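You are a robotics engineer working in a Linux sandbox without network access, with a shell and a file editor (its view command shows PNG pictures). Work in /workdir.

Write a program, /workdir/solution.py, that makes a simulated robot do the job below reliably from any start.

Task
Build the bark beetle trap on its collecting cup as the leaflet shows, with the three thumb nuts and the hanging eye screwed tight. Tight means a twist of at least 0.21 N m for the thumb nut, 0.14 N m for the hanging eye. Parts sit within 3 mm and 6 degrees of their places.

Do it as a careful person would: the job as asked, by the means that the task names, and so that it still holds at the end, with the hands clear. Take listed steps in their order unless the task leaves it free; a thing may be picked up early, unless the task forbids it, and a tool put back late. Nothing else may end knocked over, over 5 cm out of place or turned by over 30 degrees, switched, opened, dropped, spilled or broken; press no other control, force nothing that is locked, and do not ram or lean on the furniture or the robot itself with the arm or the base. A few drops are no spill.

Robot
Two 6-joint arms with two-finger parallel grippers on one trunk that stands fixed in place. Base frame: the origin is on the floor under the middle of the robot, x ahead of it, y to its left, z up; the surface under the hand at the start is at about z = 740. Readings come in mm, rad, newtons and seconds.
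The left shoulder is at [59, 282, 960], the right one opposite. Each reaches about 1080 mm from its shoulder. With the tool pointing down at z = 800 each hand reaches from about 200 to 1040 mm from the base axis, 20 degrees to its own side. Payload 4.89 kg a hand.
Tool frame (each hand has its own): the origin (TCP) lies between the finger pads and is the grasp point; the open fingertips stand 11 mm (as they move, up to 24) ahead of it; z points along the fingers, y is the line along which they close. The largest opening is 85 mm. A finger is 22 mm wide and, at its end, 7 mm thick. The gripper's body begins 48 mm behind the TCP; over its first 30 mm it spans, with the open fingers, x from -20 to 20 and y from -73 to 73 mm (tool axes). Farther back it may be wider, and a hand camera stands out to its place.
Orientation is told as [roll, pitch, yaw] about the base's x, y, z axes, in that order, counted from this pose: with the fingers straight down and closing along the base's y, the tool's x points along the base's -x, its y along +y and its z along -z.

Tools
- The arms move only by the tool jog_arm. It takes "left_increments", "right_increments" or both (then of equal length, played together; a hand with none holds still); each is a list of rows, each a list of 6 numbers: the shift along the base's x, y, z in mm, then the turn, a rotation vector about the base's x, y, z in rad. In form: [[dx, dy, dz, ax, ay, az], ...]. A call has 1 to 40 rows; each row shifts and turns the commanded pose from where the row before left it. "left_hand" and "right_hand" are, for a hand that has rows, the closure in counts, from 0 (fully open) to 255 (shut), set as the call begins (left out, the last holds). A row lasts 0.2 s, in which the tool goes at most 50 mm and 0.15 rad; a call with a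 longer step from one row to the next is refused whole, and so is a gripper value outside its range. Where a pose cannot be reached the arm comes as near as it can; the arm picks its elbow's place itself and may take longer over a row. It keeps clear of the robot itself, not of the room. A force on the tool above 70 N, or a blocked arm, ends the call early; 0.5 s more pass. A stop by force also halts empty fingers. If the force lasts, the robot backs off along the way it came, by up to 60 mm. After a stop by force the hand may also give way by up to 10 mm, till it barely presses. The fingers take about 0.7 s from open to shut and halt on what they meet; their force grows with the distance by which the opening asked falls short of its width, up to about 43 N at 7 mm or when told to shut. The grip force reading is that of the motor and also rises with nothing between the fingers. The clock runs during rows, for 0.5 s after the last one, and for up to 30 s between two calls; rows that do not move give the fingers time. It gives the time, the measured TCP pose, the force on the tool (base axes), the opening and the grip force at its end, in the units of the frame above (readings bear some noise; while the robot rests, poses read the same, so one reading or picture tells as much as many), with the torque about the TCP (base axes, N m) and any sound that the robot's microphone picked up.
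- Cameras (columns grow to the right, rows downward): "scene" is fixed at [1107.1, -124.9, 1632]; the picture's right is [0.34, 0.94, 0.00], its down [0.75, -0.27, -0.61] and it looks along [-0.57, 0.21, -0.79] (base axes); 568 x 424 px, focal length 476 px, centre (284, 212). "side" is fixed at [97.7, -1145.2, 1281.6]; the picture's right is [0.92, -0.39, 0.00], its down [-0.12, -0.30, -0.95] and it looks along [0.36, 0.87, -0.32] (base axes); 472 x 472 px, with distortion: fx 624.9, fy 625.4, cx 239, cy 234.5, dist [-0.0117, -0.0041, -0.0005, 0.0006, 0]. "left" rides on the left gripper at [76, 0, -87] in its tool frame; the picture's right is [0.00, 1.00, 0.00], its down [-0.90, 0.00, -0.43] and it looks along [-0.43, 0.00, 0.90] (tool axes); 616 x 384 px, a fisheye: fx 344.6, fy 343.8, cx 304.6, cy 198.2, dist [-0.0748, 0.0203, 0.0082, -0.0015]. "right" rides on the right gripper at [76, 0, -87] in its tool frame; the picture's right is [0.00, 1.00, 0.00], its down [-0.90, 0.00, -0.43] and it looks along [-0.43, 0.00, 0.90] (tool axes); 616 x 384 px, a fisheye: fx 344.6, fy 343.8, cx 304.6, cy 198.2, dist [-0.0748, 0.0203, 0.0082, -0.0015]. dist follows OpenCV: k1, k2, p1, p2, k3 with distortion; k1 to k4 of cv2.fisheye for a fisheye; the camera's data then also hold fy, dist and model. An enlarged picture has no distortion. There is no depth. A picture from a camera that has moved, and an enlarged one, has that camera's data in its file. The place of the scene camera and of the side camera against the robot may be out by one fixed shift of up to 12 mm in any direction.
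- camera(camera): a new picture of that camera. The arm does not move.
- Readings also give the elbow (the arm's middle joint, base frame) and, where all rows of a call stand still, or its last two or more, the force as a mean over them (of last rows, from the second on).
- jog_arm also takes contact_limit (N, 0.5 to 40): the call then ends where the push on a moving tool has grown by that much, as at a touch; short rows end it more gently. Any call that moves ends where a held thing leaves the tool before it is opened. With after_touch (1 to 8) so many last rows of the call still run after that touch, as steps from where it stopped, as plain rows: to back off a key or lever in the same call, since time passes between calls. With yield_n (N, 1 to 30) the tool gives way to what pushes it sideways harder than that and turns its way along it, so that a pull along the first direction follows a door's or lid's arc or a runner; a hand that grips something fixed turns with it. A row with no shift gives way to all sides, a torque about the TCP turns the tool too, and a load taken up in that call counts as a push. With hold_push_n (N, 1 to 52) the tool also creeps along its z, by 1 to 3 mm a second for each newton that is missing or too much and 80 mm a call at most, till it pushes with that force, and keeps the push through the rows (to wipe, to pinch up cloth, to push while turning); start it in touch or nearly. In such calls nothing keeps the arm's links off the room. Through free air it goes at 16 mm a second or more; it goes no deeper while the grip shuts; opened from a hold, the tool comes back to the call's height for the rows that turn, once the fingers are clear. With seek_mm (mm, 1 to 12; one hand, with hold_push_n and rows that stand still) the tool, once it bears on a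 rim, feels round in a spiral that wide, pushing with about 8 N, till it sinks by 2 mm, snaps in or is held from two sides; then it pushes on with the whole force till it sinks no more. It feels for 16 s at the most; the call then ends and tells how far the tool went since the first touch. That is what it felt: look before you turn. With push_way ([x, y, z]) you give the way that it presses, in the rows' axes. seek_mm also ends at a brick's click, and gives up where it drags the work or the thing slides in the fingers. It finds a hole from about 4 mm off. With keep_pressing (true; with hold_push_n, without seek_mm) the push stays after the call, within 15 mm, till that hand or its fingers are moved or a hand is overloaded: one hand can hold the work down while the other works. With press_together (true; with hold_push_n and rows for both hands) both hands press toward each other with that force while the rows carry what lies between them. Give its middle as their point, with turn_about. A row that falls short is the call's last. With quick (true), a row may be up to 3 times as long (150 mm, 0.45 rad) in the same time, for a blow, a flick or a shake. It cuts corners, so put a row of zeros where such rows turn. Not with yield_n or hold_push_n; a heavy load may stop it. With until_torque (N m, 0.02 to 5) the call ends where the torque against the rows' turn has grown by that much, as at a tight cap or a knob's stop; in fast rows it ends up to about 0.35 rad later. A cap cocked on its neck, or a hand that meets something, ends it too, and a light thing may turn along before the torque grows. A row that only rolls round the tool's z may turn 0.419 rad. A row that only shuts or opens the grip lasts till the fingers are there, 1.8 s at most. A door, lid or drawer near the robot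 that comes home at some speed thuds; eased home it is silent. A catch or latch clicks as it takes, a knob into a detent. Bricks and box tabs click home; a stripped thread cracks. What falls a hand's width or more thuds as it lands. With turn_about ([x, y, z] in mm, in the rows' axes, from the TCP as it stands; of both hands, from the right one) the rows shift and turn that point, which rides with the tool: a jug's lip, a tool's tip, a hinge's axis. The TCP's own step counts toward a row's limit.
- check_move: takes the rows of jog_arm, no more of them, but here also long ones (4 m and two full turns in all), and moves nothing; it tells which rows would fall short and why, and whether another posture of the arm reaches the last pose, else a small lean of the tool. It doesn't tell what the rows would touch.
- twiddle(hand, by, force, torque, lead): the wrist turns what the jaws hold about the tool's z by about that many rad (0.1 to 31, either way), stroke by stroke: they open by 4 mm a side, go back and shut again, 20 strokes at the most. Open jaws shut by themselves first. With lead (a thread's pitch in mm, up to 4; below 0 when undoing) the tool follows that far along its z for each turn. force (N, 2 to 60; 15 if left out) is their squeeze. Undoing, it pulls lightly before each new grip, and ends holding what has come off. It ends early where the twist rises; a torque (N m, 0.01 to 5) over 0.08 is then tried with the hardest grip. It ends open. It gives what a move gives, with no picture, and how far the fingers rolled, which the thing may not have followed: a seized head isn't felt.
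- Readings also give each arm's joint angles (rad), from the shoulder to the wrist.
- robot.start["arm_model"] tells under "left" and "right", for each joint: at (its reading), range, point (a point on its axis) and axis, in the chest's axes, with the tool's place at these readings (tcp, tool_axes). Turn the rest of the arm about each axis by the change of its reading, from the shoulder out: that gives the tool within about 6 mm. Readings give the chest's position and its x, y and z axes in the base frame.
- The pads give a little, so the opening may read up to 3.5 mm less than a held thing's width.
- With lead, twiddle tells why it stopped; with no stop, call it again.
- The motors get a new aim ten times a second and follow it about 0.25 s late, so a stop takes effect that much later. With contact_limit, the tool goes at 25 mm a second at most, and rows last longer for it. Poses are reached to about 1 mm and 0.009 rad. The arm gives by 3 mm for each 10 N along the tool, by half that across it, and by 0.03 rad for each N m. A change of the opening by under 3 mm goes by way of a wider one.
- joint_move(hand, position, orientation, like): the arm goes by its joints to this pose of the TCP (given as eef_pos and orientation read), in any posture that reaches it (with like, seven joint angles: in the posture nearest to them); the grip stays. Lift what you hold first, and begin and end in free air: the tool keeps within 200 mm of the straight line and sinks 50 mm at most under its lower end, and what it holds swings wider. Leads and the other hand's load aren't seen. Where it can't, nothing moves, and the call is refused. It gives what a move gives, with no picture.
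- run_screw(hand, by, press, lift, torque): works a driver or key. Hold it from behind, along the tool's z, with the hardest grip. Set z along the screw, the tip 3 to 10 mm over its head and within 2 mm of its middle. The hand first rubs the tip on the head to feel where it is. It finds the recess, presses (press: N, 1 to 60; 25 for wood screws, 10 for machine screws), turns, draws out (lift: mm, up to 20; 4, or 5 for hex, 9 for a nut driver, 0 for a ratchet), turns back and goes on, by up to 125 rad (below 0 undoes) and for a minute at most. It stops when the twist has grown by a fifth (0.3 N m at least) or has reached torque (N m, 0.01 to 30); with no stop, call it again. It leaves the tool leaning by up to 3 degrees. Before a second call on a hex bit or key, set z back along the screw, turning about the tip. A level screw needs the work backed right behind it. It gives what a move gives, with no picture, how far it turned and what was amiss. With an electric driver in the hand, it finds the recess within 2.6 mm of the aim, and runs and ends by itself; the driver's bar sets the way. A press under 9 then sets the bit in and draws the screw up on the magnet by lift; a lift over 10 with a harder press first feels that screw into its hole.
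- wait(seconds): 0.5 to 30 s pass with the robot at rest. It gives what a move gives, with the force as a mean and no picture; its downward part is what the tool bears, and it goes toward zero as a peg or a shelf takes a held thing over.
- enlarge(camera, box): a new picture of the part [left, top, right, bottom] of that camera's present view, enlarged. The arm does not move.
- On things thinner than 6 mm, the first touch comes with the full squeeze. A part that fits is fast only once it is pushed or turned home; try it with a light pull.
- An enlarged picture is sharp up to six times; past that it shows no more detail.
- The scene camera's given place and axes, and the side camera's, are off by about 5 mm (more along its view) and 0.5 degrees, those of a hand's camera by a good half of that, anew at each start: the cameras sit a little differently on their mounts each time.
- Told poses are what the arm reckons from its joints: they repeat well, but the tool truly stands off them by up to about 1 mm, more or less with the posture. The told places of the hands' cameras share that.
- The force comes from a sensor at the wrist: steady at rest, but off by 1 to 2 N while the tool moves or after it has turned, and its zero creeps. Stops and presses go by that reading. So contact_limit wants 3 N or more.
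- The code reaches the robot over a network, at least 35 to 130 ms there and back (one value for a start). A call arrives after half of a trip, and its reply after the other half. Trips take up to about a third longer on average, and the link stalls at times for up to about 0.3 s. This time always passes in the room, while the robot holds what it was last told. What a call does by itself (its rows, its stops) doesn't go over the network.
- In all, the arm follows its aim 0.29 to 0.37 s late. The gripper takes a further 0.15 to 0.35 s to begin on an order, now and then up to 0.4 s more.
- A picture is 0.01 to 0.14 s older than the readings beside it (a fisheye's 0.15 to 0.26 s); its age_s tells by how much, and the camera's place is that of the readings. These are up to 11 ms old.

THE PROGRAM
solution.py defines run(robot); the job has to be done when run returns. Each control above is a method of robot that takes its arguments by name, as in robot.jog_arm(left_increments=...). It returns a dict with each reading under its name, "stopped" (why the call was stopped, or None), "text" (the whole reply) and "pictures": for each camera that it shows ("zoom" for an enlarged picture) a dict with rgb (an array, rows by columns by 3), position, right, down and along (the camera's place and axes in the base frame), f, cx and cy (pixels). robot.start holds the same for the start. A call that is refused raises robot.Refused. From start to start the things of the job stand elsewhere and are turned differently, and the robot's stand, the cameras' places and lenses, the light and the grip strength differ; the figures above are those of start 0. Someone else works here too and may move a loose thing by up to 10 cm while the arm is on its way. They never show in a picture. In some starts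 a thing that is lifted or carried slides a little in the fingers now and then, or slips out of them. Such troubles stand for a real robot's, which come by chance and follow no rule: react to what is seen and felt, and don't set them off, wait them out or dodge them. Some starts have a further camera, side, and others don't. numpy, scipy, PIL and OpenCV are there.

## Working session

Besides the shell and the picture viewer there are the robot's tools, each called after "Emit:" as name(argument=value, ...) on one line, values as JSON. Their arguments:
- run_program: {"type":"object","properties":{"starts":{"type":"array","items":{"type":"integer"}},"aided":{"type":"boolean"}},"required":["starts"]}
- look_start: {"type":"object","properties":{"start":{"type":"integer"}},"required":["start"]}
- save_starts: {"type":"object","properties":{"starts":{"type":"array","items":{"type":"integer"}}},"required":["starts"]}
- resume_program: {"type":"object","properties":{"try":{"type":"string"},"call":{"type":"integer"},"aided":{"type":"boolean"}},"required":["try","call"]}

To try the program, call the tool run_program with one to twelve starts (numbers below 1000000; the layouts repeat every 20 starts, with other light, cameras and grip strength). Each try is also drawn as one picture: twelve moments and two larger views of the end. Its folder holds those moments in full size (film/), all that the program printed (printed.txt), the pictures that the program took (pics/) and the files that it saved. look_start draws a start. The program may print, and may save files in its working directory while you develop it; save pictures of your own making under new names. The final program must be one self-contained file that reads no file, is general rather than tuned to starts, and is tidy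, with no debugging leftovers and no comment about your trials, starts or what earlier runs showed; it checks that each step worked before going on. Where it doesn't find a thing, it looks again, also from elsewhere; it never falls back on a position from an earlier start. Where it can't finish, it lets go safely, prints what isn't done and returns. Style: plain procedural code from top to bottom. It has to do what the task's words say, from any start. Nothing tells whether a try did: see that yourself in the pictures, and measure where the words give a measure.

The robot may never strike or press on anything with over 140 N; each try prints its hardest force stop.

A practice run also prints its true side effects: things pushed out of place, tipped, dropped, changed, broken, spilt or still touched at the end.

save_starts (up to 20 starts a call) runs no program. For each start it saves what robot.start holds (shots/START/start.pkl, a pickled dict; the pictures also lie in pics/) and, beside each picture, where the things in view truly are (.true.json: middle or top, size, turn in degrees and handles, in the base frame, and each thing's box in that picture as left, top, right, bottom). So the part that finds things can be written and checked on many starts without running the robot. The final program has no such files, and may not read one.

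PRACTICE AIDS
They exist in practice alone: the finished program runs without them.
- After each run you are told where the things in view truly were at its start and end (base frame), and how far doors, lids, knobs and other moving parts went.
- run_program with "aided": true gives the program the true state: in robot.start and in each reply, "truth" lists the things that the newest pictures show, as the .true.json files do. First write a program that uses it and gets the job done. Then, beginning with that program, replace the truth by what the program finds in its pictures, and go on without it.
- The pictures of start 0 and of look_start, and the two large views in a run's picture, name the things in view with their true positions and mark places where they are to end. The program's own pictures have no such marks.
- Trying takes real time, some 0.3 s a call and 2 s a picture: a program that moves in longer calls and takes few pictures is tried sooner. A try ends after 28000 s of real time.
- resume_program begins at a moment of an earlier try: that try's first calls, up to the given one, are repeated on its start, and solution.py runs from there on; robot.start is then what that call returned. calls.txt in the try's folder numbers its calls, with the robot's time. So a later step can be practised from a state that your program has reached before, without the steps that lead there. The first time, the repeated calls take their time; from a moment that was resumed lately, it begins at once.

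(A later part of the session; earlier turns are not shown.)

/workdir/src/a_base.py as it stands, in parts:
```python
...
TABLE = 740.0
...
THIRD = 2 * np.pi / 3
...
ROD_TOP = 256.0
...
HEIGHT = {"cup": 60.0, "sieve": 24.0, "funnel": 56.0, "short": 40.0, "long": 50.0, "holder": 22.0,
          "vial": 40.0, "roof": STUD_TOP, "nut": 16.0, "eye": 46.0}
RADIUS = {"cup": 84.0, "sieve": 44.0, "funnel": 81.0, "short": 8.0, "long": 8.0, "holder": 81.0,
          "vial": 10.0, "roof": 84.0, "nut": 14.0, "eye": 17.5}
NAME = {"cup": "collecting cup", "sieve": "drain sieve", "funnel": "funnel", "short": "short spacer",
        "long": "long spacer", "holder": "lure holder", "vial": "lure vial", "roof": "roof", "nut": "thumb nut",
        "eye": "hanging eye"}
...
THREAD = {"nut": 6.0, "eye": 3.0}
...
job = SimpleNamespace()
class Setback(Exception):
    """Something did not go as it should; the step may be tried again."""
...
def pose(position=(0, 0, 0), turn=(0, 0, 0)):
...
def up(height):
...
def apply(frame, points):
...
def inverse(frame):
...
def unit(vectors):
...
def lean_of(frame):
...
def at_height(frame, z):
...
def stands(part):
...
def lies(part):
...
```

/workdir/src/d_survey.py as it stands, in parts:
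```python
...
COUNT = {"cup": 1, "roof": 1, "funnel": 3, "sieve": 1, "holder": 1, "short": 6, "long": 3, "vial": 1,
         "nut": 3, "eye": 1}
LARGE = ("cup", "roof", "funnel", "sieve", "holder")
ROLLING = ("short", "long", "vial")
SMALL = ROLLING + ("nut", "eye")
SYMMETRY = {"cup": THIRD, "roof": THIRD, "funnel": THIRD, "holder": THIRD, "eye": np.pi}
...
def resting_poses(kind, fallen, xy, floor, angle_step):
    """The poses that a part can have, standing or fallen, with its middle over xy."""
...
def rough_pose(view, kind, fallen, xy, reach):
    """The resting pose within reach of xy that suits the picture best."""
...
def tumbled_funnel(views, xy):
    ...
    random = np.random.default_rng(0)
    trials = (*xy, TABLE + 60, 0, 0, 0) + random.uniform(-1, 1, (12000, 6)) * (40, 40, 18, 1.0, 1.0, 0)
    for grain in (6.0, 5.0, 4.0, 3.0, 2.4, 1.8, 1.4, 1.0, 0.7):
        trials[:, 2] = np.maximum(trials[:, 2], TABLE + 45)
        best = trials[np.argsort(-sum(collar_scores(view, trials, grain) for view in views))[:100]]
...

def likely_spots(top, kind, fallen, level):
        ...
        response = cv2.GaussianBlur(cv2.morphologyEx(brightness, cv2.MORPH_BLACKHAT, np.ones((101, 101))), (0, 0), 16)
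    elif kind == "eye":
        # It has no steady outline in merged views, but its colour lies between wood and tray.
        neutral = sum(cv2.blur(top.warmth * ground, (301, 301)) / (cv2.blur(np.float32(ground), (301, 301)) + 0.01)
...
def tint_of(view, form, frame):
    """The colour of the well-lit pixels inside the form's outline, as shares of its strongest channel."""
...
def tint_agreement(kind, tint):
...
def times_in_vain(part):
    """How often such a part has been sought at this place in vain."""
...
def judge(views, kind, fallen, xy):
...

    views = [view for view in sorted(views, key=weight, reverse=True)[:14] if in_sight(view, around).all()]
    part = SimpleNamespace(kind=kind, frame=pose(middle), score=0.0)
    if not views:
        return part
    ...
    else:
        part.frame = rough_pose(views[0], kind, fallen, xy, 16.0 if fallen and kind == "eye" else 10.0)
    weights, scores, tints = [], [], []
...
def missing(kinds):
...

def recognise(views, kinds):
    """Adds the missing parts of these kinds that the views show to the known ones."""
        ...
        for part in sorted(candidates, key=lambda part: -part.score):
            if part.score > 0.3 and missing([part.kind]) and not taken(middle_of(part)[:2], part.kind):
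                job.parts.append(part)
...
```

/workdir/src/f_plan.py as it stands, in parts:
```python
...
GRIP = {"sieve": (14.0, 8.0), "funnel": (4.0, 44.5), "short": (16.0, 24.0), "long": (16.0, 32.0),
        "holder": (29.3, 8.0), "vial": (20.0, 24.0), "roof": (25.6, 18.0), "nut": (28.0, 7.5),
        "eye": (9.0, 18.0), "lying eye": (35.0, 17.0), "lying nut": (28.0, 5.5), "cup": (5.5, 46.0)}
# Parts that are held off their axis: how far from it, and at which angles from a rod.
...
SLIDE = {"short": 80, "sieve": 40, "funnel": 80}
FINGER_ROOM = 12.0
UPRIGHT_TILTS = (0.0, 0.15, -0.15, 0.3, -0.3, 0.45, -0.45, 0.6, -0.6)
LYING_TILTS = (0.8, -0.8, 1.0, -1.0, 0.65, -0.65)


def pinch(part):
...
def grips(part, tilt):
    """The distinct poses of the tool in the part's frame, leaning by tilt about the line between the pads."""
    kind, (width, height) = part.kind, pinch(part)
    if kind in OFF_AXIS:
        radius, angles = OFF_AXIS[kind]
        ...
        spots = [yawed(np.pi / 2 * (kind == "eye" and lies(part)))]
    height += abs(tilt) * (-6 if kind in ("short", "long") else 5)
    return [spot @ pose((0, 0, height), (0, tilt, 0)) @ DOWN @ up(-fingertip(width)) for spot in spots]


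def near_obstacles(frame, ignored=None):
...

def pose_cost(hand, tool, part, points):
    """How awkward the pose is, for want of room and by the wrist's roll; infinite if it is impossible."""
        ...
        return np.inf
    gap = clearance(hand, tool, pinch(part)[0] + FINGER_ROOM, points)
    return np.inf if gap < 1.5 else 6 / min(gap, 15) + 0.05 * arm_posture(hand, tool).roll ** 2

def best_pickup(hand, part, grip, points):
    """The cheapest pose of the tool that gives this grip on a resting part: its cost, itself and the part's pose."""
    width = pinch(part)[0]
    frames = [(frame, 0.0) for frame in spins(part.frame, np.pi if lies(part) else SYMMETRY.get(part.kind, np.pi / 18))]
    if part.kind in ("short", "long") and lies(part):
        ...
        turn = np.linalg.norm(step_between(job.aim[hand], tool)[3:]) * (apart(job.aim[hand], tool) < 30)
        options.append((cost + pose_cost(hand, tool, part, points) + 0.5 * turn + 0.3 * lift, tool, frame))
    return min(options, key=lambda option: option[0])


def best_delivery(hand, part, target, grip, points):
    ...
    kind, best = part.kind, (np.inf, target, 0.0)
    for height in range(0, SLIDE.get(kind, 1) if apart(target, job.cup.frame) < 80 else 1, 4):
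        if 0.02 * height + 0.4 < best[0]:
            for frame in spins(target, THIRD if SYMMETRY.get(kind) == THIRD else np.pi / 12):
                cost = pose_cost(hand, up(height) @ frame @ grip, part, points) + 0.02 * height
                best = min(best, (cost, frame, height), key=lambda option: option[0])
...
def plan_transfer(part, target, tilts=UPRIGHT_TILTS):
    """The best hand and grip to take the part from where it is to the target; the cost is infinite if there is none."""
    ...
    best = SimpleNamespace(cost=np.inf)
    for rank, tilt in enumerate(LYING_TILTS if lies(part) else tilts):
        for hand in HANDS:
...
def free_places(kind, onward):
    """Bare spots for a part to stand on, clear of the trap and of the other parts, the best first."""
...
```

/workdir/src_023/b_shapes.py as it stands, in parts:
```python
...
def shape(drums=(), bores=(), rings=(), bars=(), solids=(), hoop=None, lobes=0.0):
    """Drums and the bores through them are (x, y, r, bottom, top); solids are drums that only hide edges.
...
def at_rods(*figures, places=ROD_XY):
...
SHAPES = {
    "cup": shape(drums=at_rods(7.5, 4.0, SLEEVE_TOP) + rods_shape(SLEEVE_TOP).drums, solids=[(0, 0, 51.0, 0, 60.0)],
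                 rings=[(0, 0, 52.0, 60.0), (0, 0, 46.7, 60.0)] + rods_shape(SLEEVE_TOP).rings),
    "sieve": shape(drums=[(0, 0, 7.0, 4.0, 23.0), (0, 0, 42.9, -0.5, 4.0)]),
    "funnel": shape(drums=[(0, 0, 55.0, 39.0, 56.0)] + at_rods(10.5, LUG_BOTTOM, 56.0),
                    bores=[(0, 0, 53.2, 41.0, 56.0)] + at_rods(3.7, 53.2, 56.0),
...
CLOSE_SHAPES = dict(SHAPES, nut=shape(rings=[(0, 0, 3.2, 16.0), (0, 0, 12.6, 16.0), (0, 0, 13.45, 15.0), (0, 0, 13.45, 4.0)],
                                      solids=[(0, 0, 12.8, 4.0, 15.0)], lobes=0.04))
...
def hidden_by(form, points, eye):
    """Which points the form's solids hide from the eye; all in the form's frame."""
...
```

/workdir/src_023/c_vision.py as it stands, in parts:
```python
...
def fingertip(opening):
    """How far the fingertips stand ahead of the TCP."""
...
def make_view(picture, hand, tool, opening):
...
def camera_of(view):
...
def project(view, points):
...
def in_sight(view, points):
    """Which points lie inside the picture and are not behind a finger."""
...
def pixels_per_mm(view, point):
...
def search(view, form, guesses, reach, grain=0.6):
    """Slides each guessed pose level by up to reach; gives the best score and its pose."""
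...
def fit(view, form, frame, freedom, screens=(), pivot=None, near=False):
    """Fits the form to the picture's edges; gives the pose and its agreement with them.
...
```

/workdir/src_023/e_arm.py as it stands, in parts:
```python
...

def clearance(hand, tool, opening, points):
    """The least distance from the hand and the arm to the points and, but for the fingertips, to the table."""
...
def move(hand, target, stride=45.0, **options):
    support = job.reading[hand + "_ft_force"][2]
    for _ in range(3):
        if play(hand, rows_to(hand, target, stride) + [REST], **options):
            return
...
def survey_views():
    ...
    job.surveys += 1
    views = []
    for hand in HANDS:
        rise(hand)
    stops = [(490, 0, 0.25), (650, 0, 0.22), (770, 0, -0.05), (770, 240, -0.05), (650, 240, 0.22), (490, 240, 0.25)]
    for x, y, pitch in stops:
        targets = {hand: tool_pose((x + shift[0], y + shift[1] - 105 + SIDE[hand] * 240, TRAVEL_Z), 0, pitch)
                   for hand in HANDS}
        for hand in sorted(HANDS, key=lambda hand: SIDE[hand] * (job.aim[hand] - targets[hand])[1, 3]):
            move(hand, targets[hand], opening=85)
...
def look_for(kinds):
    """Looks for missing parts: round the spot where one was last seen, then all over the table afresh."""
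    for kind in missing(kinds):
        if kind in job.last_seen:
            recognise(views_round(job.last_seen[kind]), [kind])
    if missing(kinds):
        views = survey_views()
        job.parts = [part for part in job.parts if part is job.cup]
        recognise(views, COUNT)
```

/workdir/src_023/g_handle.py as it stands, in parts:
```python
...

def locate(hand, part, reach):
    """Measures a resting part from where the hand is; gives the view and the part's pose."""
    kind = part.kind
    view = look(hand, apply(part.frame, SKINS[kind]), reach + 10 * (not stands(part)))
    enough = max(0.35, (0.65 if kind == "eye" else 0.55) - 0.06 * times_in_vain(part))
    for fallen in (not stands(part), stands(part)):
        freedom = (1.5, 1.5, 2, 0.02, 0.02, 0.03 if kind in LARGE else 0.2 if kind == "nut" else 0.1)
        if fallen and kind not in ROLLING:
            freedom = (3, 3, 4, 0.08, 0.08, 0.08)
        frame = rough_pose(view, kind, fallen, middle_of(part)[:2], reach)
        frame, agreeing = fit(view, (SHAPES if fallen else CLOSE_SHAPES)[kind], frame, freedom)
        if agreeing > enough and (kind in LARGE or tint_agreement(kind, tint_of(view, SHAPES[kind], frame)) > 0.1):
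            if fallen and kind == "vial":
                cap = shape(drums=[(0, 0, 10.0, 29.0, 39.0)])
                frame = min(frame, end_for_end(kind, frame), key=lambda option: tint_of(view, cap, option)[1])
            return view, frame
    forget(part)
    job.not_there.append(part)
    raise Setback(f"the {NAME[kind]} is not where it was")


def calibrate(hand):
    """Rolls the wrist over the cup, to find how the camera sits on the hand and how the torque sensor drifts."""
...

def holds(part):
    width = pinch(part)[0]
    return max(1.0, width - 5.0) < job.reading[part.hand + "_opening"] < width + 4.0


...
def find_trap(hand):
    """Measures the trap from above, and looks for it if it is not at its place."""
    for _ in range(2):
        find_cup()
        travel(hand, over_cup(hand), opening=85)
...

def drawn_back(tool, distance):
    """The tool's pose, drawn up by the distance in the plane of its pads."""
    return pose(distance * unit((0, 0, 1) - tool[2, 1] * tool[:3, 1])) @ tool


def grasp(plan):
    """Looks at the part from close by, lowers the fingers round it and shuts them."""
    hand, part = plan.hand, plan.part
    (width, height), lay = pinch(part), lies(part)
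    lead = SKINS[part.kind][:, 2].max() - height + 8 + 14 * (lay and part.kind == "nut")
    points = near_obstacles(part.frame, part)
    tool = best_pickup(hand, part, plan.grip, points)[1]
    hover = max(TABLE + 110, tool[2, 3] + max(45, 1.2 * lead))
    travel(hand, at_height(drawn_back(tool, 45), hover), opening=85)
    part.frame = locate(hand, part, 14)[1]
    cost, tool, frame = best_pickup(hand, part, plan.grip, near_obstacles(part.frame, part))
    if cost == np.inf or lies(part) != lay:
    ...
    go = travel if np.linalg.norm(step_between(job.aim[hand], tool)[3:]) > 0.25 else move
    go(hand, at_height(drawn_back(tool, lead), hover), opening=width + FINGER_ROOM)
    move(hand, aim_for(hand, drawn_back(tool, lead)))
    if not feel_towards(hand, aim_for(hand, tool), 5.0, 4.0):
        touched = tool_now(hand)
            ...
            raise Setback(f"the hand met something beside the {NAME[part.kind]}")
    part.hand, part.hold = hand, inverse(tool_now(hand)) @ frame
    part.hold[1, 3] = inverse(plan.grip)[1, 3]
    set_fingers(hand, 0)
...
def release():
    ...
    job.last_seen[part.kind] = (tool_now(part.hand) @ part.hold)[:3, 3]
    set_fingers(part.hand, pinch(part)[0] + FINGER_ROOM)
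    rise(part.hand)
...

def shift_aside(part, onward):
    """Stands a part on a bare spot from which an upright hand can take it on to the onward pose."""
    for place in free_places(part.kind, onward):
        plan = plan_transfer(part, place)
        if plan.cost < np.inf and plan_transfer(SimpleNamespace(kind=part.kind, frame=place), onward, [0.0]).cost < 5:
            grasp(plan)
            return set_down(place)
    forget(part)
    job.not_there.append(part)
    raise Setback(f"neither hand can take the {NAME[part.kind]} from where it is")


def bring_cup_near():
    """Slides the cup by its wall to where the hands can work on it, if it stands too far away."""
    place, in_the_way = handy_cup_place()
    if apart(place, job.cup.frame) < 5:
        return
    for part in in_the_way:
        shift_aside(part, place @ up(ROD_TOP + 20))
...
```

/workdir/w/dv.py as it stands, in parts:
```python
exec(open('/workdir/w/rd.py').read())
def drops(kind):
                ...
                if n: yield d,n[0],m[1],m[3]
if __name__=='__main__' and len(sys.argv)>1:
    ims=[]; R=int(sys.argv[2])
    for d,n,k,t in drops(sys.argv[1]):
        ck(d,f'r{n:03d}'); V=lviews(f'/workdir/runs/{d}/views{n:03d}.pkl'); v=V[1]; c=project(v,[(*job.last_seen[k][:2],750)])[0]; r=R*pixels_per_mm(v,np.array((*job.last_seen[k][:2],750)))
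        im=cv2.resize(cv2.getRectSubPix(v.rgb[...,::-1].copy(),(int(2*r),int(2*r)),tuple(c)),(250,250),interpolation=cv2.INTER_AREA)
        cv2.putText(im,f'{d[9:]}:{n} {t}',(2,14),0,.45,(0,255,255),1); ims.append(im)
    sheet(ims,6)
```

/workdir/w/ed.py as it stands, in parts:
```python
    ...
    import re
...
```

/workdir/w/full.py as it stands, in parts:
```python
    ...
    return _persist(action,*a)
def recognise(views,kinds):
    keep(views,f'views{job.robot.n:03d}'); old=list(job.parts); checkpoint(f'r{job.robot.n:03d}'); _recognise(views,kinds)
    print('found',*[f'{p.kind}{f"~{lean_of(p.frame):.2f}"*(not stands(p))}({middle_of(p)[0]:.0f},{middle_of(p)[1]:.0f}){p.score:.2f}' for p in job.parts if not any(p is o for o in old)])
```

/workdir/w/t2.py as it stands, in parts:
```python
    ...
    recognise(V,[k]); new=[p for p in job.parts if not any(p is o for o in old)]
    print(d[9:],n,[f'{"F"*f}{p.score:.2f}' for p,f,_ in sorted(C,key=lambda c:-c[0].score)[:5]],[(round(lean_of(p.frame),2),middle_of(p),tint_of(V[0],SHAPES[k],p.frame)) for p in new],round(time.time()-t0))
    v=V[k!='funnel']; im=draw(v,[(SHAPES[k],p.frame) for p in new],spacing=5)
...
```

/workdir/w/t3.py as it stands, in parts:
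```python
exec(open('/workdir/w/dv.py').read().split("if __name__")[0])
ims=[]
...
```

View /workdir/w/a.png

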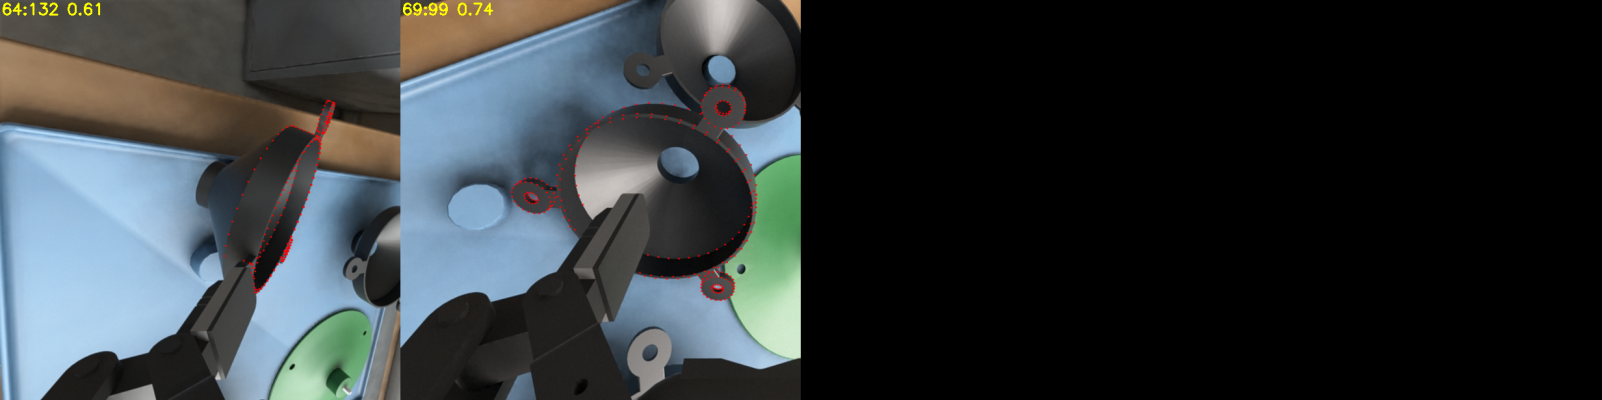

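```bash
cd /workdir; cat > /tmp/e.py <<'E'
exec(open('/workdir/w/ed.py').read())
sub('src/d_survey.py',('TABLE + 45)','TABLE + 50)'),('TABLE + 60, 0, 0, 0','TABLE + 62, 0, 0, 0'))
sub('src/f_plan.py',
(''', "lying eye": (35.0, 17.0), "lying nut": (28.0, 5.5)''',''),
('''UPRIGHT_TILTS = (0.0, 0.15, -0.15, 0.3, -0.3, 0.45, -0.45, 0.6, -0.6)
LYING_TILTS = (0.8, -0.8, 1.0, -1.0, 0.65, -0.65)
''','''# Angles between the hand and a part's axis: for one that stands, one that is to be stood up and one that stays lying.
UPRIGHT_TILTS = (0.0, 0.15, -0.15, 0.3, -0.3, 0.45, -0.45, 0.6, -0.6)
RIGHTING_TILTS = (0.8, -0.8, 1.0, -1.0, 0.65, -0.65)
CROSS_TILTS = (1.57, -1.57, 1.35, -1.35, 1.8, -1.8, 1.1, -1.1, 2.05, -2.05)
'''),
('''    kind, (width, height) = part.kind, pinch(part)
''','''    kind, height = part.kind, GRIP[part.kind][1]
'''),
('''    height += abs(tilt) * (-6 if kind in ("short", "long") else 5)
    return [spot @ pose((0, 0, height), (0, tilt, 0)) @ DOWN @ up(-fingertip(width)) for spot in spots]
''','''    height += abs(tilt) * (-6 if kind in ("short", "long") else 3 if lies(part) else 5)
    tips = [spot @ pose((0, 0, height), (0, tilt, 0)) for spot in spots]
    if kind in ROLLING and tilt in CROSS_TILTS:
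        by_the_ends = pose((0, 0, HEIGHT[kind] / 2), (np.pi / 2, 0, 0)) @ pose(turn=(0, tilt, 0))
        tips += [by_the_ends @ pose((aside, 0, 0)) for aside in (0, -5, 5)]
    depth = max(0.0, 6.5 - 11 * abs(np.cos(tilt)))
    return [tip @ DOWN @ up(depth - fingertip(width_in(kind, tip))) for tip in tips]
'''),
('def pose_cost(hand, tool, part, points):','def pose_cost(hand, tool, opening, points):'),
('pinch(part)[0] + FINGER_ROOM, points)','opening, points)'),
('''def best_pickup(''','''def drawn_back(tool, distance):
    """The tool's pose, drawn up by the distance in the plane of its pads."""
    return pose(distance * unit((0, 0, 1) - tool[2, 1] * tool[:3, 1])) @ tool


def run_up(part):
    """How far before their grip the fingertips are still clear of the part."""
    return 32.0 if lies(part) else SKINS[part.kind][:, 2].max() - GRIP[part.kind][1] + 8


def hover_pose(part, tool):
    """Where the open hand looks at the part from, before it goes on to this pose."""
    return at_height(drawn_back(tool, 45), max(TABLE + 110, tool[2, 3] + max(45, 1.2 * run_up(part))))


def best_pickup('''),
('''    width = pinch(part)[0]
    frames''','''    width = width_in(part.kind, grip)
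    frames'''),
('''        options.append((cost + pose_cost(hand, tool, part, points) + 0.5 * turn + 0.3 * lift, tool, frame))
    return min(options, key=lambda option: option[0])
''','''        options.append((cost + pose_cost(hand, tool, width + FINGER_ROOM, points) + 0.5 * turn + 0.3 * lift, tool, frame))
    for cost, tool, frame in sorted(options, key=lambda option: option[0]):
        if cost == np.inf or pose_cost(hand, hover_pose(part, tool), 85, points) < np.inf:
            return cost, tool, frame
    return np.inf, tool, frame
'''),
('''    for height in range(0, SLIDE''','''    opening = width_in(kind, grip) + FINGER_ROOM
    step = np.pi if lean_of(target) > 1.2 else THIRD if SYMMETRY.get(kind) == THIRD else np.pi / 12
    for height in range(0, SLIDE'''),
('spins(target, THIRD if SYMMETRY.get(kind) == THIRD else np.pi / 12)','spins(target, step)'),
('@ frame @ grip, part, points)','@ frame @ grip, opening, points)'),
('''    for rank, tilt in enumerate(LYING_TILTS if lies(part) else tilts):''','''    if lies(part):
        tilts = CROSS_TILTS if lean_of(target) > 1.2 else RIGHTING_TILTS
    for rank, tilt in enumerate(tilts):'''),
)
redef('src/f_plan.py','pinch','''
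def width_in(kind, grip):
    """How wide a part is between the pads in this grip."""
    if abs(grip[2, 1]) > 0.8:
        return HEIGHT[kind]
    return 2 * RADIUS[kind] if kind == "eye" and abs(grip[0, 1]) > 0.8 else GRIP[kind][0]
''')
redef('src/g_handle.py','drawn_back','')
redef('src/g_handle.py','holds','''
def holds(part):
    return max(1.0, part.width - 5.0) < job.reading[part.hand + "_opening"] < part.width + 4.0
''')
redef('src/g_handle.py','locate','''
def locate(hand, part, reach):
    """Measures a resting part from where the hand is; gives the view and the part's pose."""
    kind = part.kind
    view = look(hand, apply(part.frame, SKINS[kind]), reach + 10 * (not stands(part)))
    enough = max(0.35, {"eye": 0.65, "cup": 0.45}.get(kind, 0.55) - 0.06 * times_in_vain(part))
    for fallen in (not stands(part), stands(part)):
        freedom = (1.5, 1.5, 2, 0.02, 0.02, 0.03 if kind in LARGE else 0.2 if kind == "nut" else 0.1)
        if fallen and kind not in ROLLING:
            freedom = (3, 3, 4, 0.08, 0.08, 0.08)
        if fallen and kind in LARGE and not stands(part):
            frame = search(view, SHAPES[kind], [part.frame], reach, 2.0)[1]
        else:
            frame = rough_pose(view, kind, fallen, middle_of(part)[:2], reach)
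        pivot = pose(apply(frame, (0, 0, GRIP[kind][1] * fallen)))
        frame, agreeing = fit(view, (SHAPES if fallen else CLOSE_SHAPES)[kind], frame, freedom, pivot=pivot)
        if agreeing > enough and (kind in LARGE or tint_agreement(kind, tint_of(view, SHAPES[kind], frame)) > 0.1):
            return view, frame
    forget(part)
    job.not_there.append(part)
    raise Setback(f"the {NAME[kind]} is not where it was")
''')
sub('src/g_handle.py',
('''    (width, height), lay = pinch(part), lies(part)
    lead = SKINS[part.kind][:, 2].max() - height + 8 + 14 * (lay and part.kind == "nut")
    points = near_obstacles(part.frame, part)
    tool = best_pickup(hand, part, plan.grip, points)[1]
    hover = max(TABLE + 110, tool[2, 3] + max(45, 1.2 * lead))
    travel(hand, at_height(drawn_back(tool, 45), hover), opening=85)
''','''    width, lay = width_in(part.kind, plan.grip), lies(part)
    tool = best_pickup(hand, part, plan.grip, near_obstacles(part.frame, part))[1]
    travel(hand, hover_pose(part, tool), opening=85)
'''),
('''    go(hand, at_height(drawn_back(tool, lead), hover), opening=width + FINGER_ROOM)
    move(hand, aim_for(hand, drawn_back(tool, lead)))
''','''    before = drawn_back(tool, run_up(part))
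    go(hand, at_height(before, job.aim[hand][2, 3]), opening=width + FINGER_ROOM)
    move(hand, aim_for(hand, before))
'''),
('''    part.hand, part.hold = hand, inverse(tool_now(hand)) @ frame
''','''    part.hand, part.width, part.frame, part.hold = hand, width, frame, inverse(tool_now(hand)) @ frame
'''),
('pinch(part)[0] + FINGER_ROOM)','part.width + FINGER_ROOM)'),
)
redef('src/g_handle.py','shift_aside','''
def shift_aside(part, onward):
    """Stands a part on a bare spot from which an upright hand can take it on to the onward pose.
    One that cannot be stood up from where it lies is laid where it can."""
    places = free_places(part.kind, onward)
    stages = [(place, onward) for place in places]
    if lies(part):
        stages += [(lying, place) for place in places[:5]
                   for lying in resting_poses(part.kind, True, place[:2, 3], place[2, 3], np.pi / 4)]
    for place, following in stages:
        plan = plan_transfer(part, place)
        if plan.cost < np.inf and plan_transfer(SimpleNamespace(kind=part.kind, frame=place), following, [0.0]).cost < 5:
            grasp(plan)
            return set_down(place)
    forget(part)
    job.not_there.append(part)
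    raise Setback(f"neither hand can take the {NAME[part.kind]} from where it is")
''')
sub('src/g_handle.py',('''    for _ in range(2):
        look_for([kind])''','''    for _ in range(3):
        look_for([kind])'''))
E
python3 /tmp/e.py; grep -n "pinch\|LEANS\|LYING" src/*.py; cat > w/t4.py <<'E'
exec(open('/workdir/w/rd.py').read())
def grasp(plan):
    p=plan.part; c,T,f=best_pickup(plan.hand,p,plan.grip,near_obstacles(p.frame,p)); job.held=p; forget(p)
    print(f'  [{plan.hand} cost {plan.cost:.1f} w{width_in(p.kind,plan.grip)} lean {np.arccos(-T[2,2]):.2f}]',end='')
def set_down(place):
    p=job.held; p.frame=place; job.parts.append(p); print(' ->',place[:2,3].round(),'lying'*lies(p),end='')
def put(seat): print(' -> seat',end='')
def look_for(k): pass
for f in sorted(glob.glob('/tmp/'+sys.argv[1]+'*.pkl')):
    vars(job).update(pickle.load(open(f,'rb'))); p=job.parts[-1]; k=p.kind; t0=time.time()
    for o in job.parts[:-1]:
        if o.kind==k: job.fixtures=np.vstack([job.fixtures,apply(o.frame,SKINS[k])]); forget(o)
    COUNT[k]=1
    print(f[5:-4],k,end='')
    try: fetch(k,up(THREAD.get(k,0))@next(s for kk,s in leaflet_steps() if kk==k))
    except Setback as e: print(' ',e,end='')
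    print(' ',round(time.time()-t0),'s')
E
python3 w/t4.py ly; python3 w/t4.py fu
```

```text
ly_61 short  [right cost 1.4 w16.0 lean 0.00] -> [ 640. -170.] lying  [right cost 1.6 w16.0 lean 0.57] -> seat  1 s
ly_62 short  [right cost 8.6 w16.0 lean 0.48] -> [606. 346.] lying  [left cost 2.4 w16.0 lean 0.77] -> seat  2 s
ly_64 long  neither hand can take the long spacer from where it is  3 s
ly_70 short  [right cost 1.1 w40.0 lean 0.00] -> [410.  60.] lying  [left cost 1.6 w16.0 lean 0.57] -> seat  1 s
ly_72 long  [left cost 1.6 w16.0 lean 0.57] -> seat  0 s
ly_74 long  [right cost 1.1 w50.0 lean 0.00] -> [ 495. -380.] lying  [right cost 1.6 w16.0 lean 0.57] -> seat  1 s
ly_75 long  [right cost 1.7 w50.0 lean 0.00] -> [345. 170.] lying  [left cost 1.6 w16.0 lean 0.57] -> seat  1 s
ly_78 vial  [right cost 1.0 w40.0 lean 0.00] -> [466.  86.] lying  [left cost 3.6 w20.0 lean 0.92] -> seat  1 s
fu_62_115 funnel  [left cost 1.9 w4.0 lean 0.71] -> seat  1 s
fu_62_187 funnel  neither hand can take the funnel from where it is  3 s
fu_63_95 funnel  [left cost 1.9 w4.0 lean 0.95] -> seat  2 s
fu_64_132 funnel  [left cost 1.8 w4.0 lean 0.84] -> seat  1 s
fu_66_85 funnel  [right cost 3.6 w4.0 lean 0.66] -> seat  1 s
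fu_67_85 funnel  [left cost 2.2 w4.0 lean 0.34] -> seat  2 s
fu_69_119 funnel  [left cost 1.9 w4.0 lean 0.66] -> seat  2 s
fu_69_99 funnel  [left cost 1.8 w4.0 lean 0.79] -> seat  1 s
fu_70_85 funnel  [left cost 1.8 w4.0 lean 0.81] -> seat  1 s
fu_74_170 funnel  [left cost 1.9 w4.0 lean 0.85] -> seat  1 s
fu_74_98 funnel  [left cost 1.8 w4.0 lean 0.81] -> seat  1 s
fu_75_85 funnel  [left cost 1.8 w4.0 lean 0.77] -> seat  2 s
fu_78_105 funnel  [left cost 1.8 w4.0 lean 0.61] -> seat  2 s
```

```bash
cd /workdir; cat > /tmp/e.py <<'E'
exec(open('/workdir/w/ed.py').read())
redef('src/e_arm.py','rise','''
def rise(hand):
    """Lifts the hand and what it holds over everything on the table."""
    lift = TRAVEL_Z - job.aim[hand][2, 3]
    if job.held and job.held.hand == hand:
        lift = max(lift, TABLE + ROD_TOP + 20 - apply(job.aim[hand] @ job.held.hold, SKINS[job.held.kind])[:, 2].min())
    if lift > 2:
        move(hand, up(lift) @ job.aim[hand], 35.0)
''')
E
python3 /tmp/e.py; for d in runs/023_*/; do echo -n "${d:14:2} "; grep -E "^(eye)" $d/printed.txt | sed -E 's/her hand can take the [a-z ]*/NOGRIP/g; s/[a-z ]* is not where it was/ NT/g; s/\(z[^)]*\)//g' | cut -c1-300; done; cat > w/t5.py <<'E'
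exec(open('/workdir/w/rd.py').read())
ims=[]; k='eye'
for f in sorted(glob.glob('/workdir/runs/023_*/fit*locate.pkl')):
    a,form,frame,freedom,screens,pivot,mount,r=pickle.load(open(f,'rb'))
    if form.hoop and lean_of(frame)>1:
        d=f.split('/')[-2]; ck(d,'eye'); job.mount=mount; v=make_view(*a)
        f0=rough_pose(v,k,True,apply(frame,(0,0,23))[:2],14); g,ag=fit(v,SHAPES[k],f0,freedom,pivot=pose(apply(f0,(0,0,18))))
        im=draw(v,[(SHAPES[k],g)],spacing=1.5); cv2.putText(im,f'{d[9:]}:{f.split("/")[-1][3:6]} {r[1]:.2f}>{ag:.2f} {lean_of(g):.2f}',(2,32),0,1.2,(0,255,255),2); ims.append(im)
sheet(ims,6,k=.45)
E
python3 w/t5.py
```

```text
61 eye g0.01 drop@252 g0.00 drop@275 <289 NT> <338 NT> <388 NT>
62 eye g0.00 drop@265 g0.00 drop@289 <305 NT> <320 NT> <336 NT>
63 eye g0.01 drop@187 g0.01 drop@211 <227 NT> <243 NT> <256 NT>
64 eye g0.00 drop@342 g0.01 drop@366 <379 NOGRIP> <393 NT> <409 NT>
66 eye g0.00 drop@136 OK
67 eye g0.01 drop@179 <195 NT> <209 NT> <224 NT> <240 NT>
69 eye g0.01 drop@177 g1.57 g0.00 drop@217 <230 hanging eye needs another grip> <231 NOGRIP> <243 hanging eye needs another grip>
70 eye g0.01 drop@125 OK
72 eye g0.01 drop@168 g0.01 drop@192 <209 NT> <223 NT> <237 NT>
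74 eye g0.01 drop@216 g0.00 drop@239 <253 NT> <268 NT> <316 NOGRIP>
75 eye g0.01 drop@258 <277 hand met something beside the hanging eye> <278 NOGRIP> <289 NOGRIP> <339 NT>
78 eye g0.00 drop@200 <212 NOGRIP> <227 NT> <242 NT> <254 NOGRIP>
```

View /workdir/w/a.png

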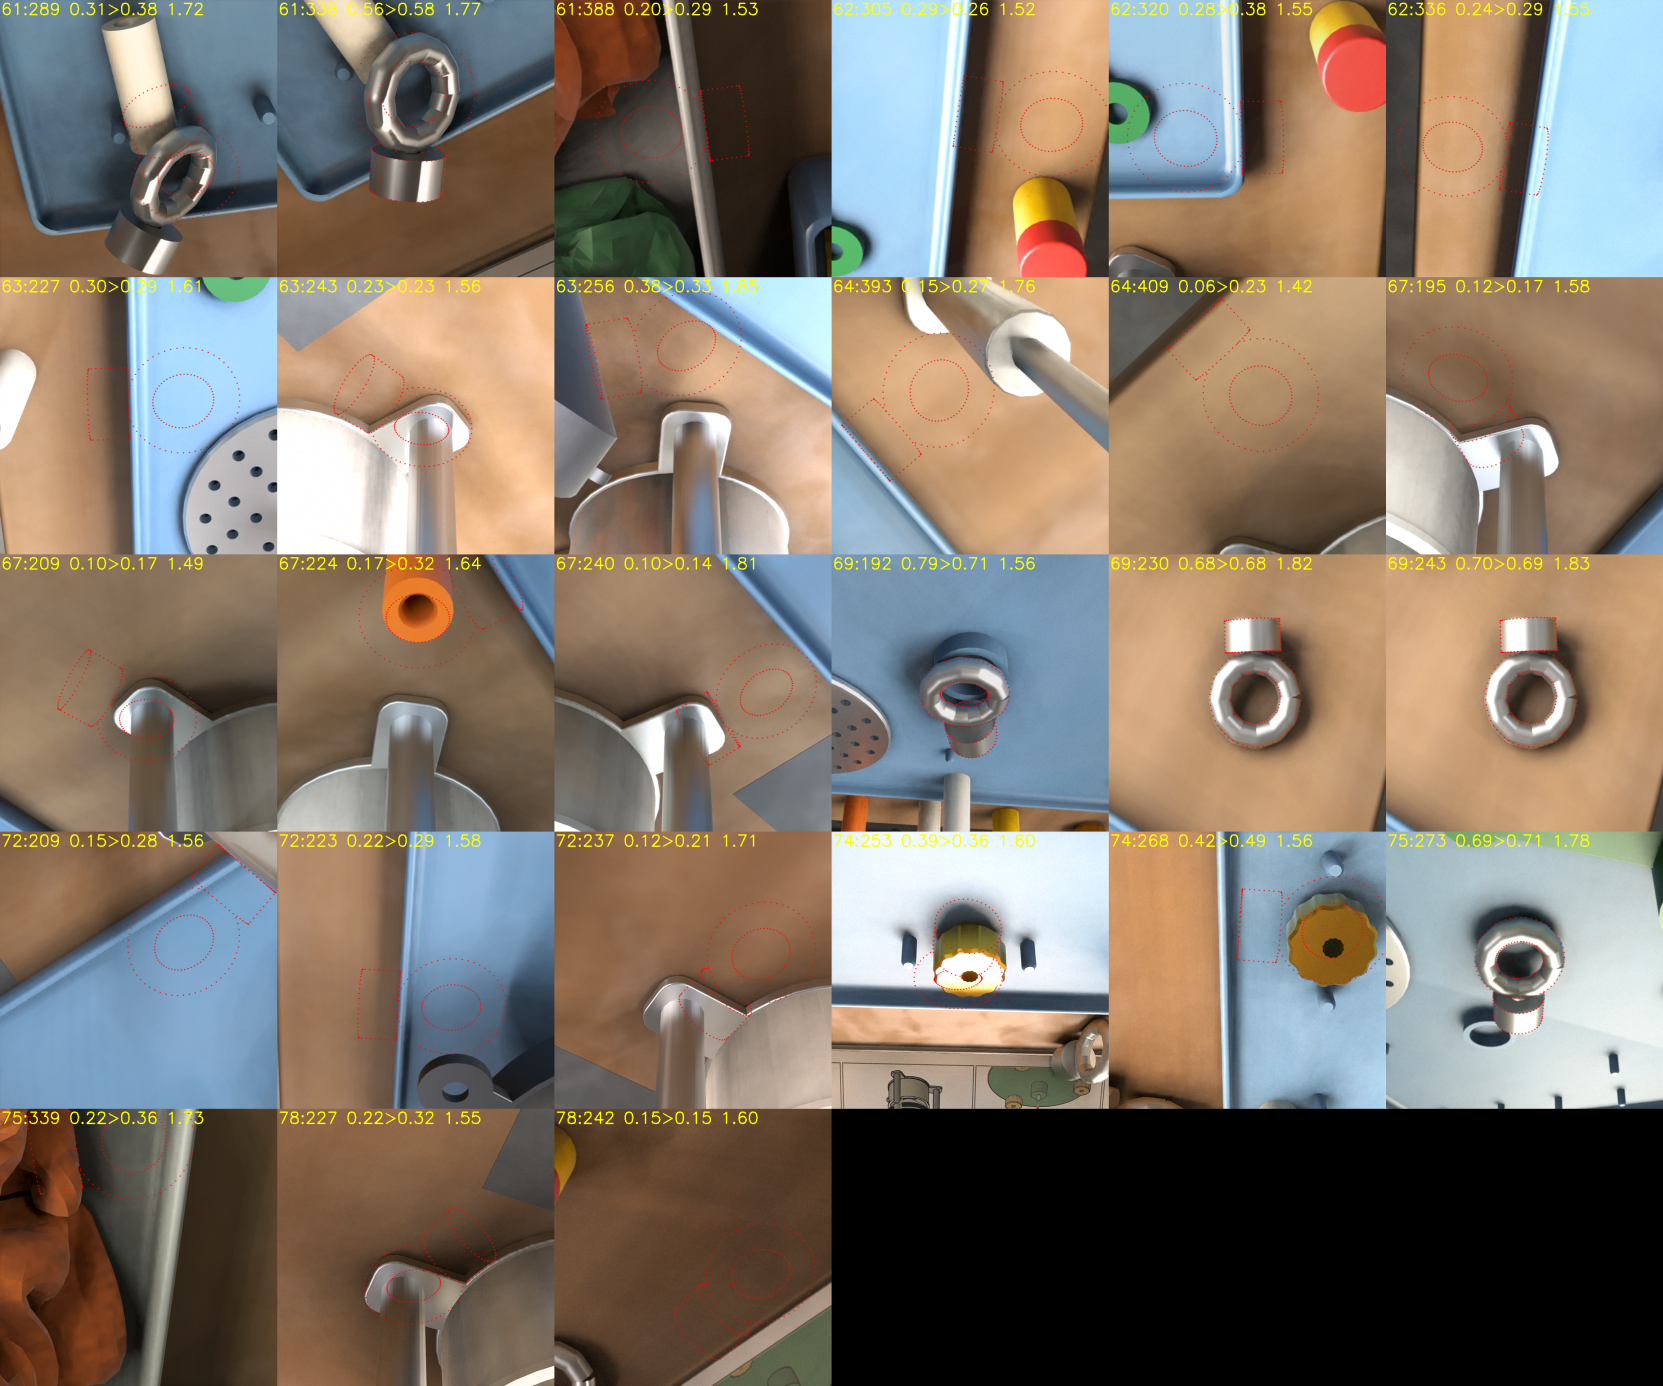

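```bash
cd /workdir; cat > w/t6.py <<'E'
exec(open('/workdir/w/dv.py').read().split("if __name__")[0])
ims=[]; _j=judge; K=sys.argv[1]
def judge(v,k,f,xy):
    p=_j(v,k,f,xy); C.append((p,f,xy)); return p
for d,n,k,t in drops(K):
    if len(sys.argv)>2 and f'{d[9:]}:{n}' not in sys.argv[2:]: continue
    ck(d,f'r{n:03d}'); V=lviews(f'/workdir/runs/{d}/views{n:03d}.pkl'); t0=time.time(); old=list(job.parts); C=[]
    recognise(V,[k]); S=sorted(C,key=lambda c:-c[0].score)[:5]
    print(f'{d[9:]}:{n}',*[f'{"F"*f}{p.score:.2f}' for p,f,_ in S],round(time.time()-t0))
    for p,f,_ in S:
        m=middle_of(p); v=next(v for v in (V[1],V[3],V[0],V[2]) if in_sight(v,m[None]).all()); c=project(v,m)[0]; r=36*pixels_per_mm(v,m)
        im=cv2.resize(cv2.getRectSubPix(draw(v,[(SHAPES[k],p.frame)],spacing=6),(int(2*r),int(2*r)),tuple(c)),(120,120))
        cv2.putText(im,f'{d[9:]}:{n} {"F"*f}{p.score:.2f}',(2,12),0,.42,(0,255,255),1); ims.append(im)
sheet(ims,15)
E
python3 - <<'E'
exec(open('/workdir/w/ed.py').read())
sub('src/d_survey.py',('    elif kind == "eye":\n','    elif kind == "eye" and not fallen:\n'),('xy, 16.0 if fallen and kind == "eye" else 10.0)','xy, 10.0)'))
E
python3 w/t6.py eye | tr '\n' ';'
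```

```text
61:264 0.62 0.39 0.35 0.31 0.21 10;61:286 0.37 0.36 0.34 0.33 0.26 10;62:278 0.58 0.40 0.39 0.33 0.33 11;62:302 0.43 0.36 0.33 0.32 0.31 10;63:200 0.63 0.36 F0.27 0.22 F0.19 14;63:224 0.45 0.40 0.32 F0.24 0.24 10;64:355 0.56 0.39 0.37 0.32 F0.28 11;64:379 0.43 0.43 F0.29 0.22 F0.19 9;67:191 0.56 0.31 0.29 F0.28 0.27 9;69:189 F0.51 0.38 0.34 0.33 0.28 10;69:227 F0.46 0.44 0.37 0.32 0.30 10;72:181 0.67 0.35 0.32 F0.32 0.29 9;72:205 F0.52 0.50 0.35 0.33 F0.29 9;74:228 0.63 F0.36 F0.28 0.27 0.26 10;74:250 F0.38 F0.37 0.34 F0.31 0.26 10;75:270 0.42 F0.41 0.34 0.31 0.30 9;78:212 F0.55 0.29 0.29 0.26 F0.26 10;
```

View /workdir/w/a.png

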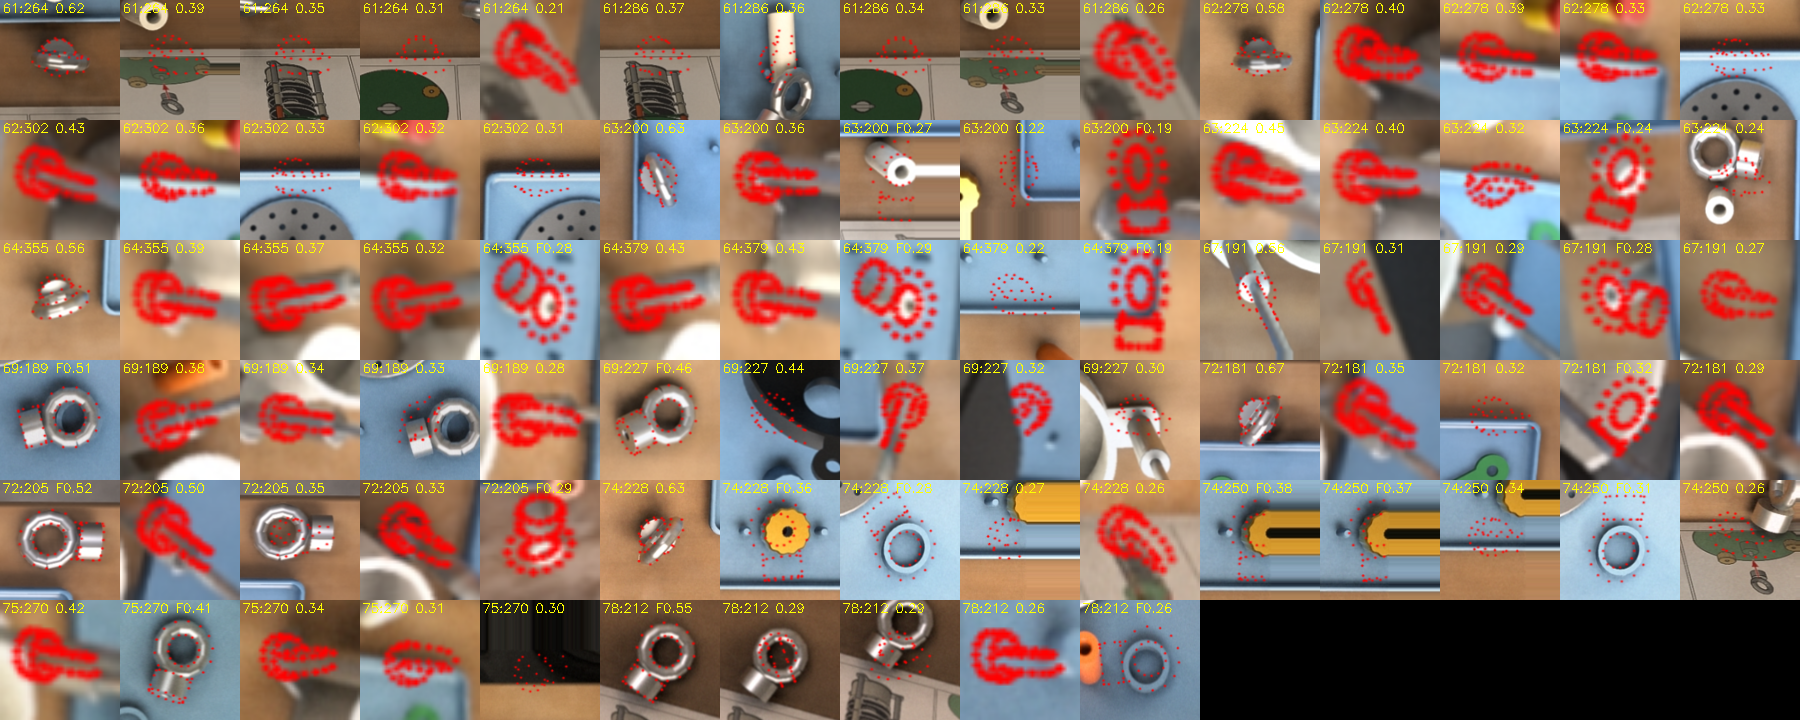

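```bash
cd /workdir; python3 - <<'E'
exec(open('/workdir/w/ed.py').read())
sub('src/d_survey.py',
('''    views = [view for view in sorted(views, key=weight, reverse=True)[:14] if in_sight(view, around).all()]
''','''    views = [view for view in sorted(views, key=weight, reverse=True)[:14]
             if in_sight(view, around).all() and not (kind in SMALL and behind_a_rod(view, middle))]
'''),
('''def judge(''','''def behind_a_rod(view, point):
    point, eye = apply(inverse(job.cup.frame), [point, camera_of(view)[:3, 3]])
    return hidden_by(shape(solids=at_rods(10.0, 0.0, ROD_TOP)), point[None], eye)[0]


def judge('''),
('def recognise(views, kinds):','def recognise(views, kinds, enough=0.3):'),
('part.score > 0.3 and missing','part.score > enough and missing'))
sub('src/e_arm.py',('''    for kind in missing(kinds):
        if kind in job.last_seen:
            recognise(views_round(job.last_seen[kind]), [kind])
    if missing(kinds):
        views = survey_views()
''','''    views = []
    for kind in missing(kinds):
        if kind in job.last_seen:
            views += views_round(job.last_seen[kind])
            recognise(views, [kind], 0.41)
    if missing(kinds):
        views += survey_views()
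'''))
sub('w/full.py',('def recognise(views,kinds):','def recognise(views,kinds,*a):'),('_recognise(views,kinds)','_recognise(views,kinds,*a)'))
E
for d in runs/023_*/; do echo -n "${d:14:2} "; grep -E "^(nut)" $d/printed.txt | sed -E 's/her hand can take the [a-z ]*/NOGRIP/g; s/[a-z ]* is not where it was/ NT/g; s/\(z[^)]*\)//g' | cut -c1-300; done; sed -i 's/\[:5\]$/[:3]/' w/t6.py; python3 w/t6.py nut | tr '\n' ';'; cat w/det3.py w/det2.py
```

```text
61 nut g0.01 drop@401 g0.01 drop@425 g0.00 g0.00 OK
62 nut g0.01 drop@348 g0.00 drop@371 g0.01 OK
63 nut g0.01 drop@269 g0.00 drop@292 <343 NT> <357 right arm did not get where it was sent (it fel> <360 right arm did not get where it was sent (it fel>
64 nut g0.01 drop@421 <436 NT> <451 NT> <466 NT> <481 NT>
66 nut g0.01 drop@154 g0.01 drop@178 <198 hand met something beside the thumb nut> <206 hand met something beside the thumb nut> <207 NOGRIP>
67 nut g0.01 drop@252 g0.01 g0.01 drop@291 <302 NOGRIP> <348 NOGRIP> <359 NOGRIP>
69 nut g0.01 drop@255 g0.01 drop@278 <291 NOGRIP> <305 NT> <317 NOGRIP>
70 nut g0.01 drop@143 g0.01 drop@166 g0.01 OK
72 nut g0.01 drop@250 g0.01 drop@271 <281 NOGRIP> <290 NOGRIP> <300 NOGRIP>
74 nut g0.01 drop@327 g0.00 drop@349 g0.01 g0.00 OK
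75 nut g0.00 drop@351 g0.01 drop@375 <395 hand met something beside the thumb nut> g0.01 <404 right arm did not get where it was sent (stoppe> g0.01 OK
78 nut g0.01 drop@265 g0.01 drop@288 <300 NOGRIP> <313 NT> <327 thumb nut needs another grip>
61:413 0.72 F0.44 F0.36 4;61:437 0.63 F0.38 F0.37 4;62:360 0.83 F0.51 0.32 4;62:384 0.77 0.40 F0.37 4;63:282 0.75 F0.40 F0.33 4;63:304 0.29 F0.27 0.27 4;64:433 0.84 F0.57 0.32 4;66:167 0.84 F0.39 F0.37 5;66:191 0.81 F0.39 F0.36 5;67:264 0.73 F0.34 F0.31 4;67:302 F0.41 F0.33 F0.30 3;69:267 0.84 F0.38 F0.30 3;69:291 F0.44 F0.41 F0.41 4;70:156 0.71 F0.50 F0.45 4;70:178 0.74 F0.54 F0.39 4;72:261 0.73 F0.46 F0.41 3;72:281 0.45 F0.44 F0.35 4;74:339 0.71 F0.35 0.34 5;74:360 0.74 F0.40 F0.37 5;75:364 0.80 F0.34 F0.24 3;75:388 0.81 F0.44 F0.38 4;78:278 0.68 F0.41 F0.38 4;78:300 F0.47 F0.47 F0.46 4;exec(open('/workdir/w/off.py').read())
import re; exec(open('/workdir/w/eyes.py').read())
ims=[]
for d in sys.argv[2:]:
    s=int(re.search(r'start(\d+)',d)[1])%20
    J,cands,im,dt=pickle.load(open(d+'/found.pkl','rb')); vars(job).update(J); parts=job.parts
    o=f'{s} {dt:.0f}s'
    for kind in COUNT:
        P=[p for p in parts if p.kind==kind]
        o+=f' {kind[:3]}'
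        if len(P)<COUNT[kind]: o+=' MISSING'
        if P: o+=f' {min(c.score for c in P):.2f}'[0:]
        for c in P:
            m=middle_of(c)
            t=min(ALLT[str(s)],key=lambda t:np.linalg.norm(t['centre'][:2]-m[:2])); dd=np.linalg.norm(t['centre'][:2]-m[:2])
            ok=kind in t['name'] and dd<(25 if kind in LARGE else 8) if any(kind in t['name'] for t in ALLT[str(s)]) else dd>15 if kind!='eye' else np.linalg.norm(m[:2]-EYE[s])<10
            o+='L'*c.lying+('' if ok else f' WRONG({m[0]:.0f},{m[1]:.0f})')
        C=sorted([c for c in cands if c.kind==kind and all(apart(c.frame,p.frame)>15 for p in P)],key=lambda c:-c.score)
        if C and C[0].score>.3: o+=f'/{C[0].score:.2f}'
    print(o.replace('0.','.'))
    im=im[...,::-1].copy()
    im[cv2.Canny(np.uint8(job.trays)*255,50,100)>0]=(255,0,255); im[cv2.Canny(np.uint8(job.table)*255,50,100)>0]=(255,255,0); im[cv2.Canny(np.uint8(job.bare)*255,50,100)>0]=(0,255,0); leaflet=job.fixtures[-18*31:]
    if len(leaflet): cv2.line(im,*[tuple(int(x) for x in map_cells(leaflet[i])[::-1]) for i in(0,30)],(0,0,255),2)
    im=im[::-1,::-1].copy()
    for p in parts:
        r,c=map_cells(middle_of(p)); cv2.putText(im,p.kind[:3],(int(MAP_SIZE[1]-c+12),int(MAP_SIZE[0]-r)),0,.55,(0,255,255) if p.kind!='eye' else (0,0,255),1+(p.kind=='eye'))
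    im=im[40:-20,380:-30].copy(); cv2.putText(im,str(s),(5,30),0,1,(0,255,0),2)
    ims.append(im)
sheet(ims,5,k=float(sys.argv[1]))
exec(open('/workdir/w/off.py').read())
_j=judge
def judge(*a):
    C.append(_j(*a)); return C[-1]
for d in sys.argv[1:]:
    t0=time.time(); C=[]
    views=lviews(d+'/survey.pkl'); job.parts=[]; job.fitted=[]; job.not_there=[]; job.cup=None
    map_table(views); recognise(views,list(COUNT))
    pickle.dump((vars(job),C,np.uint8(top_view(views,760).colour),time.time()-t0),open(d+'/found.pkl','wb'))
import resource; print(resource.getrusage(0).ru_maxrss)
```

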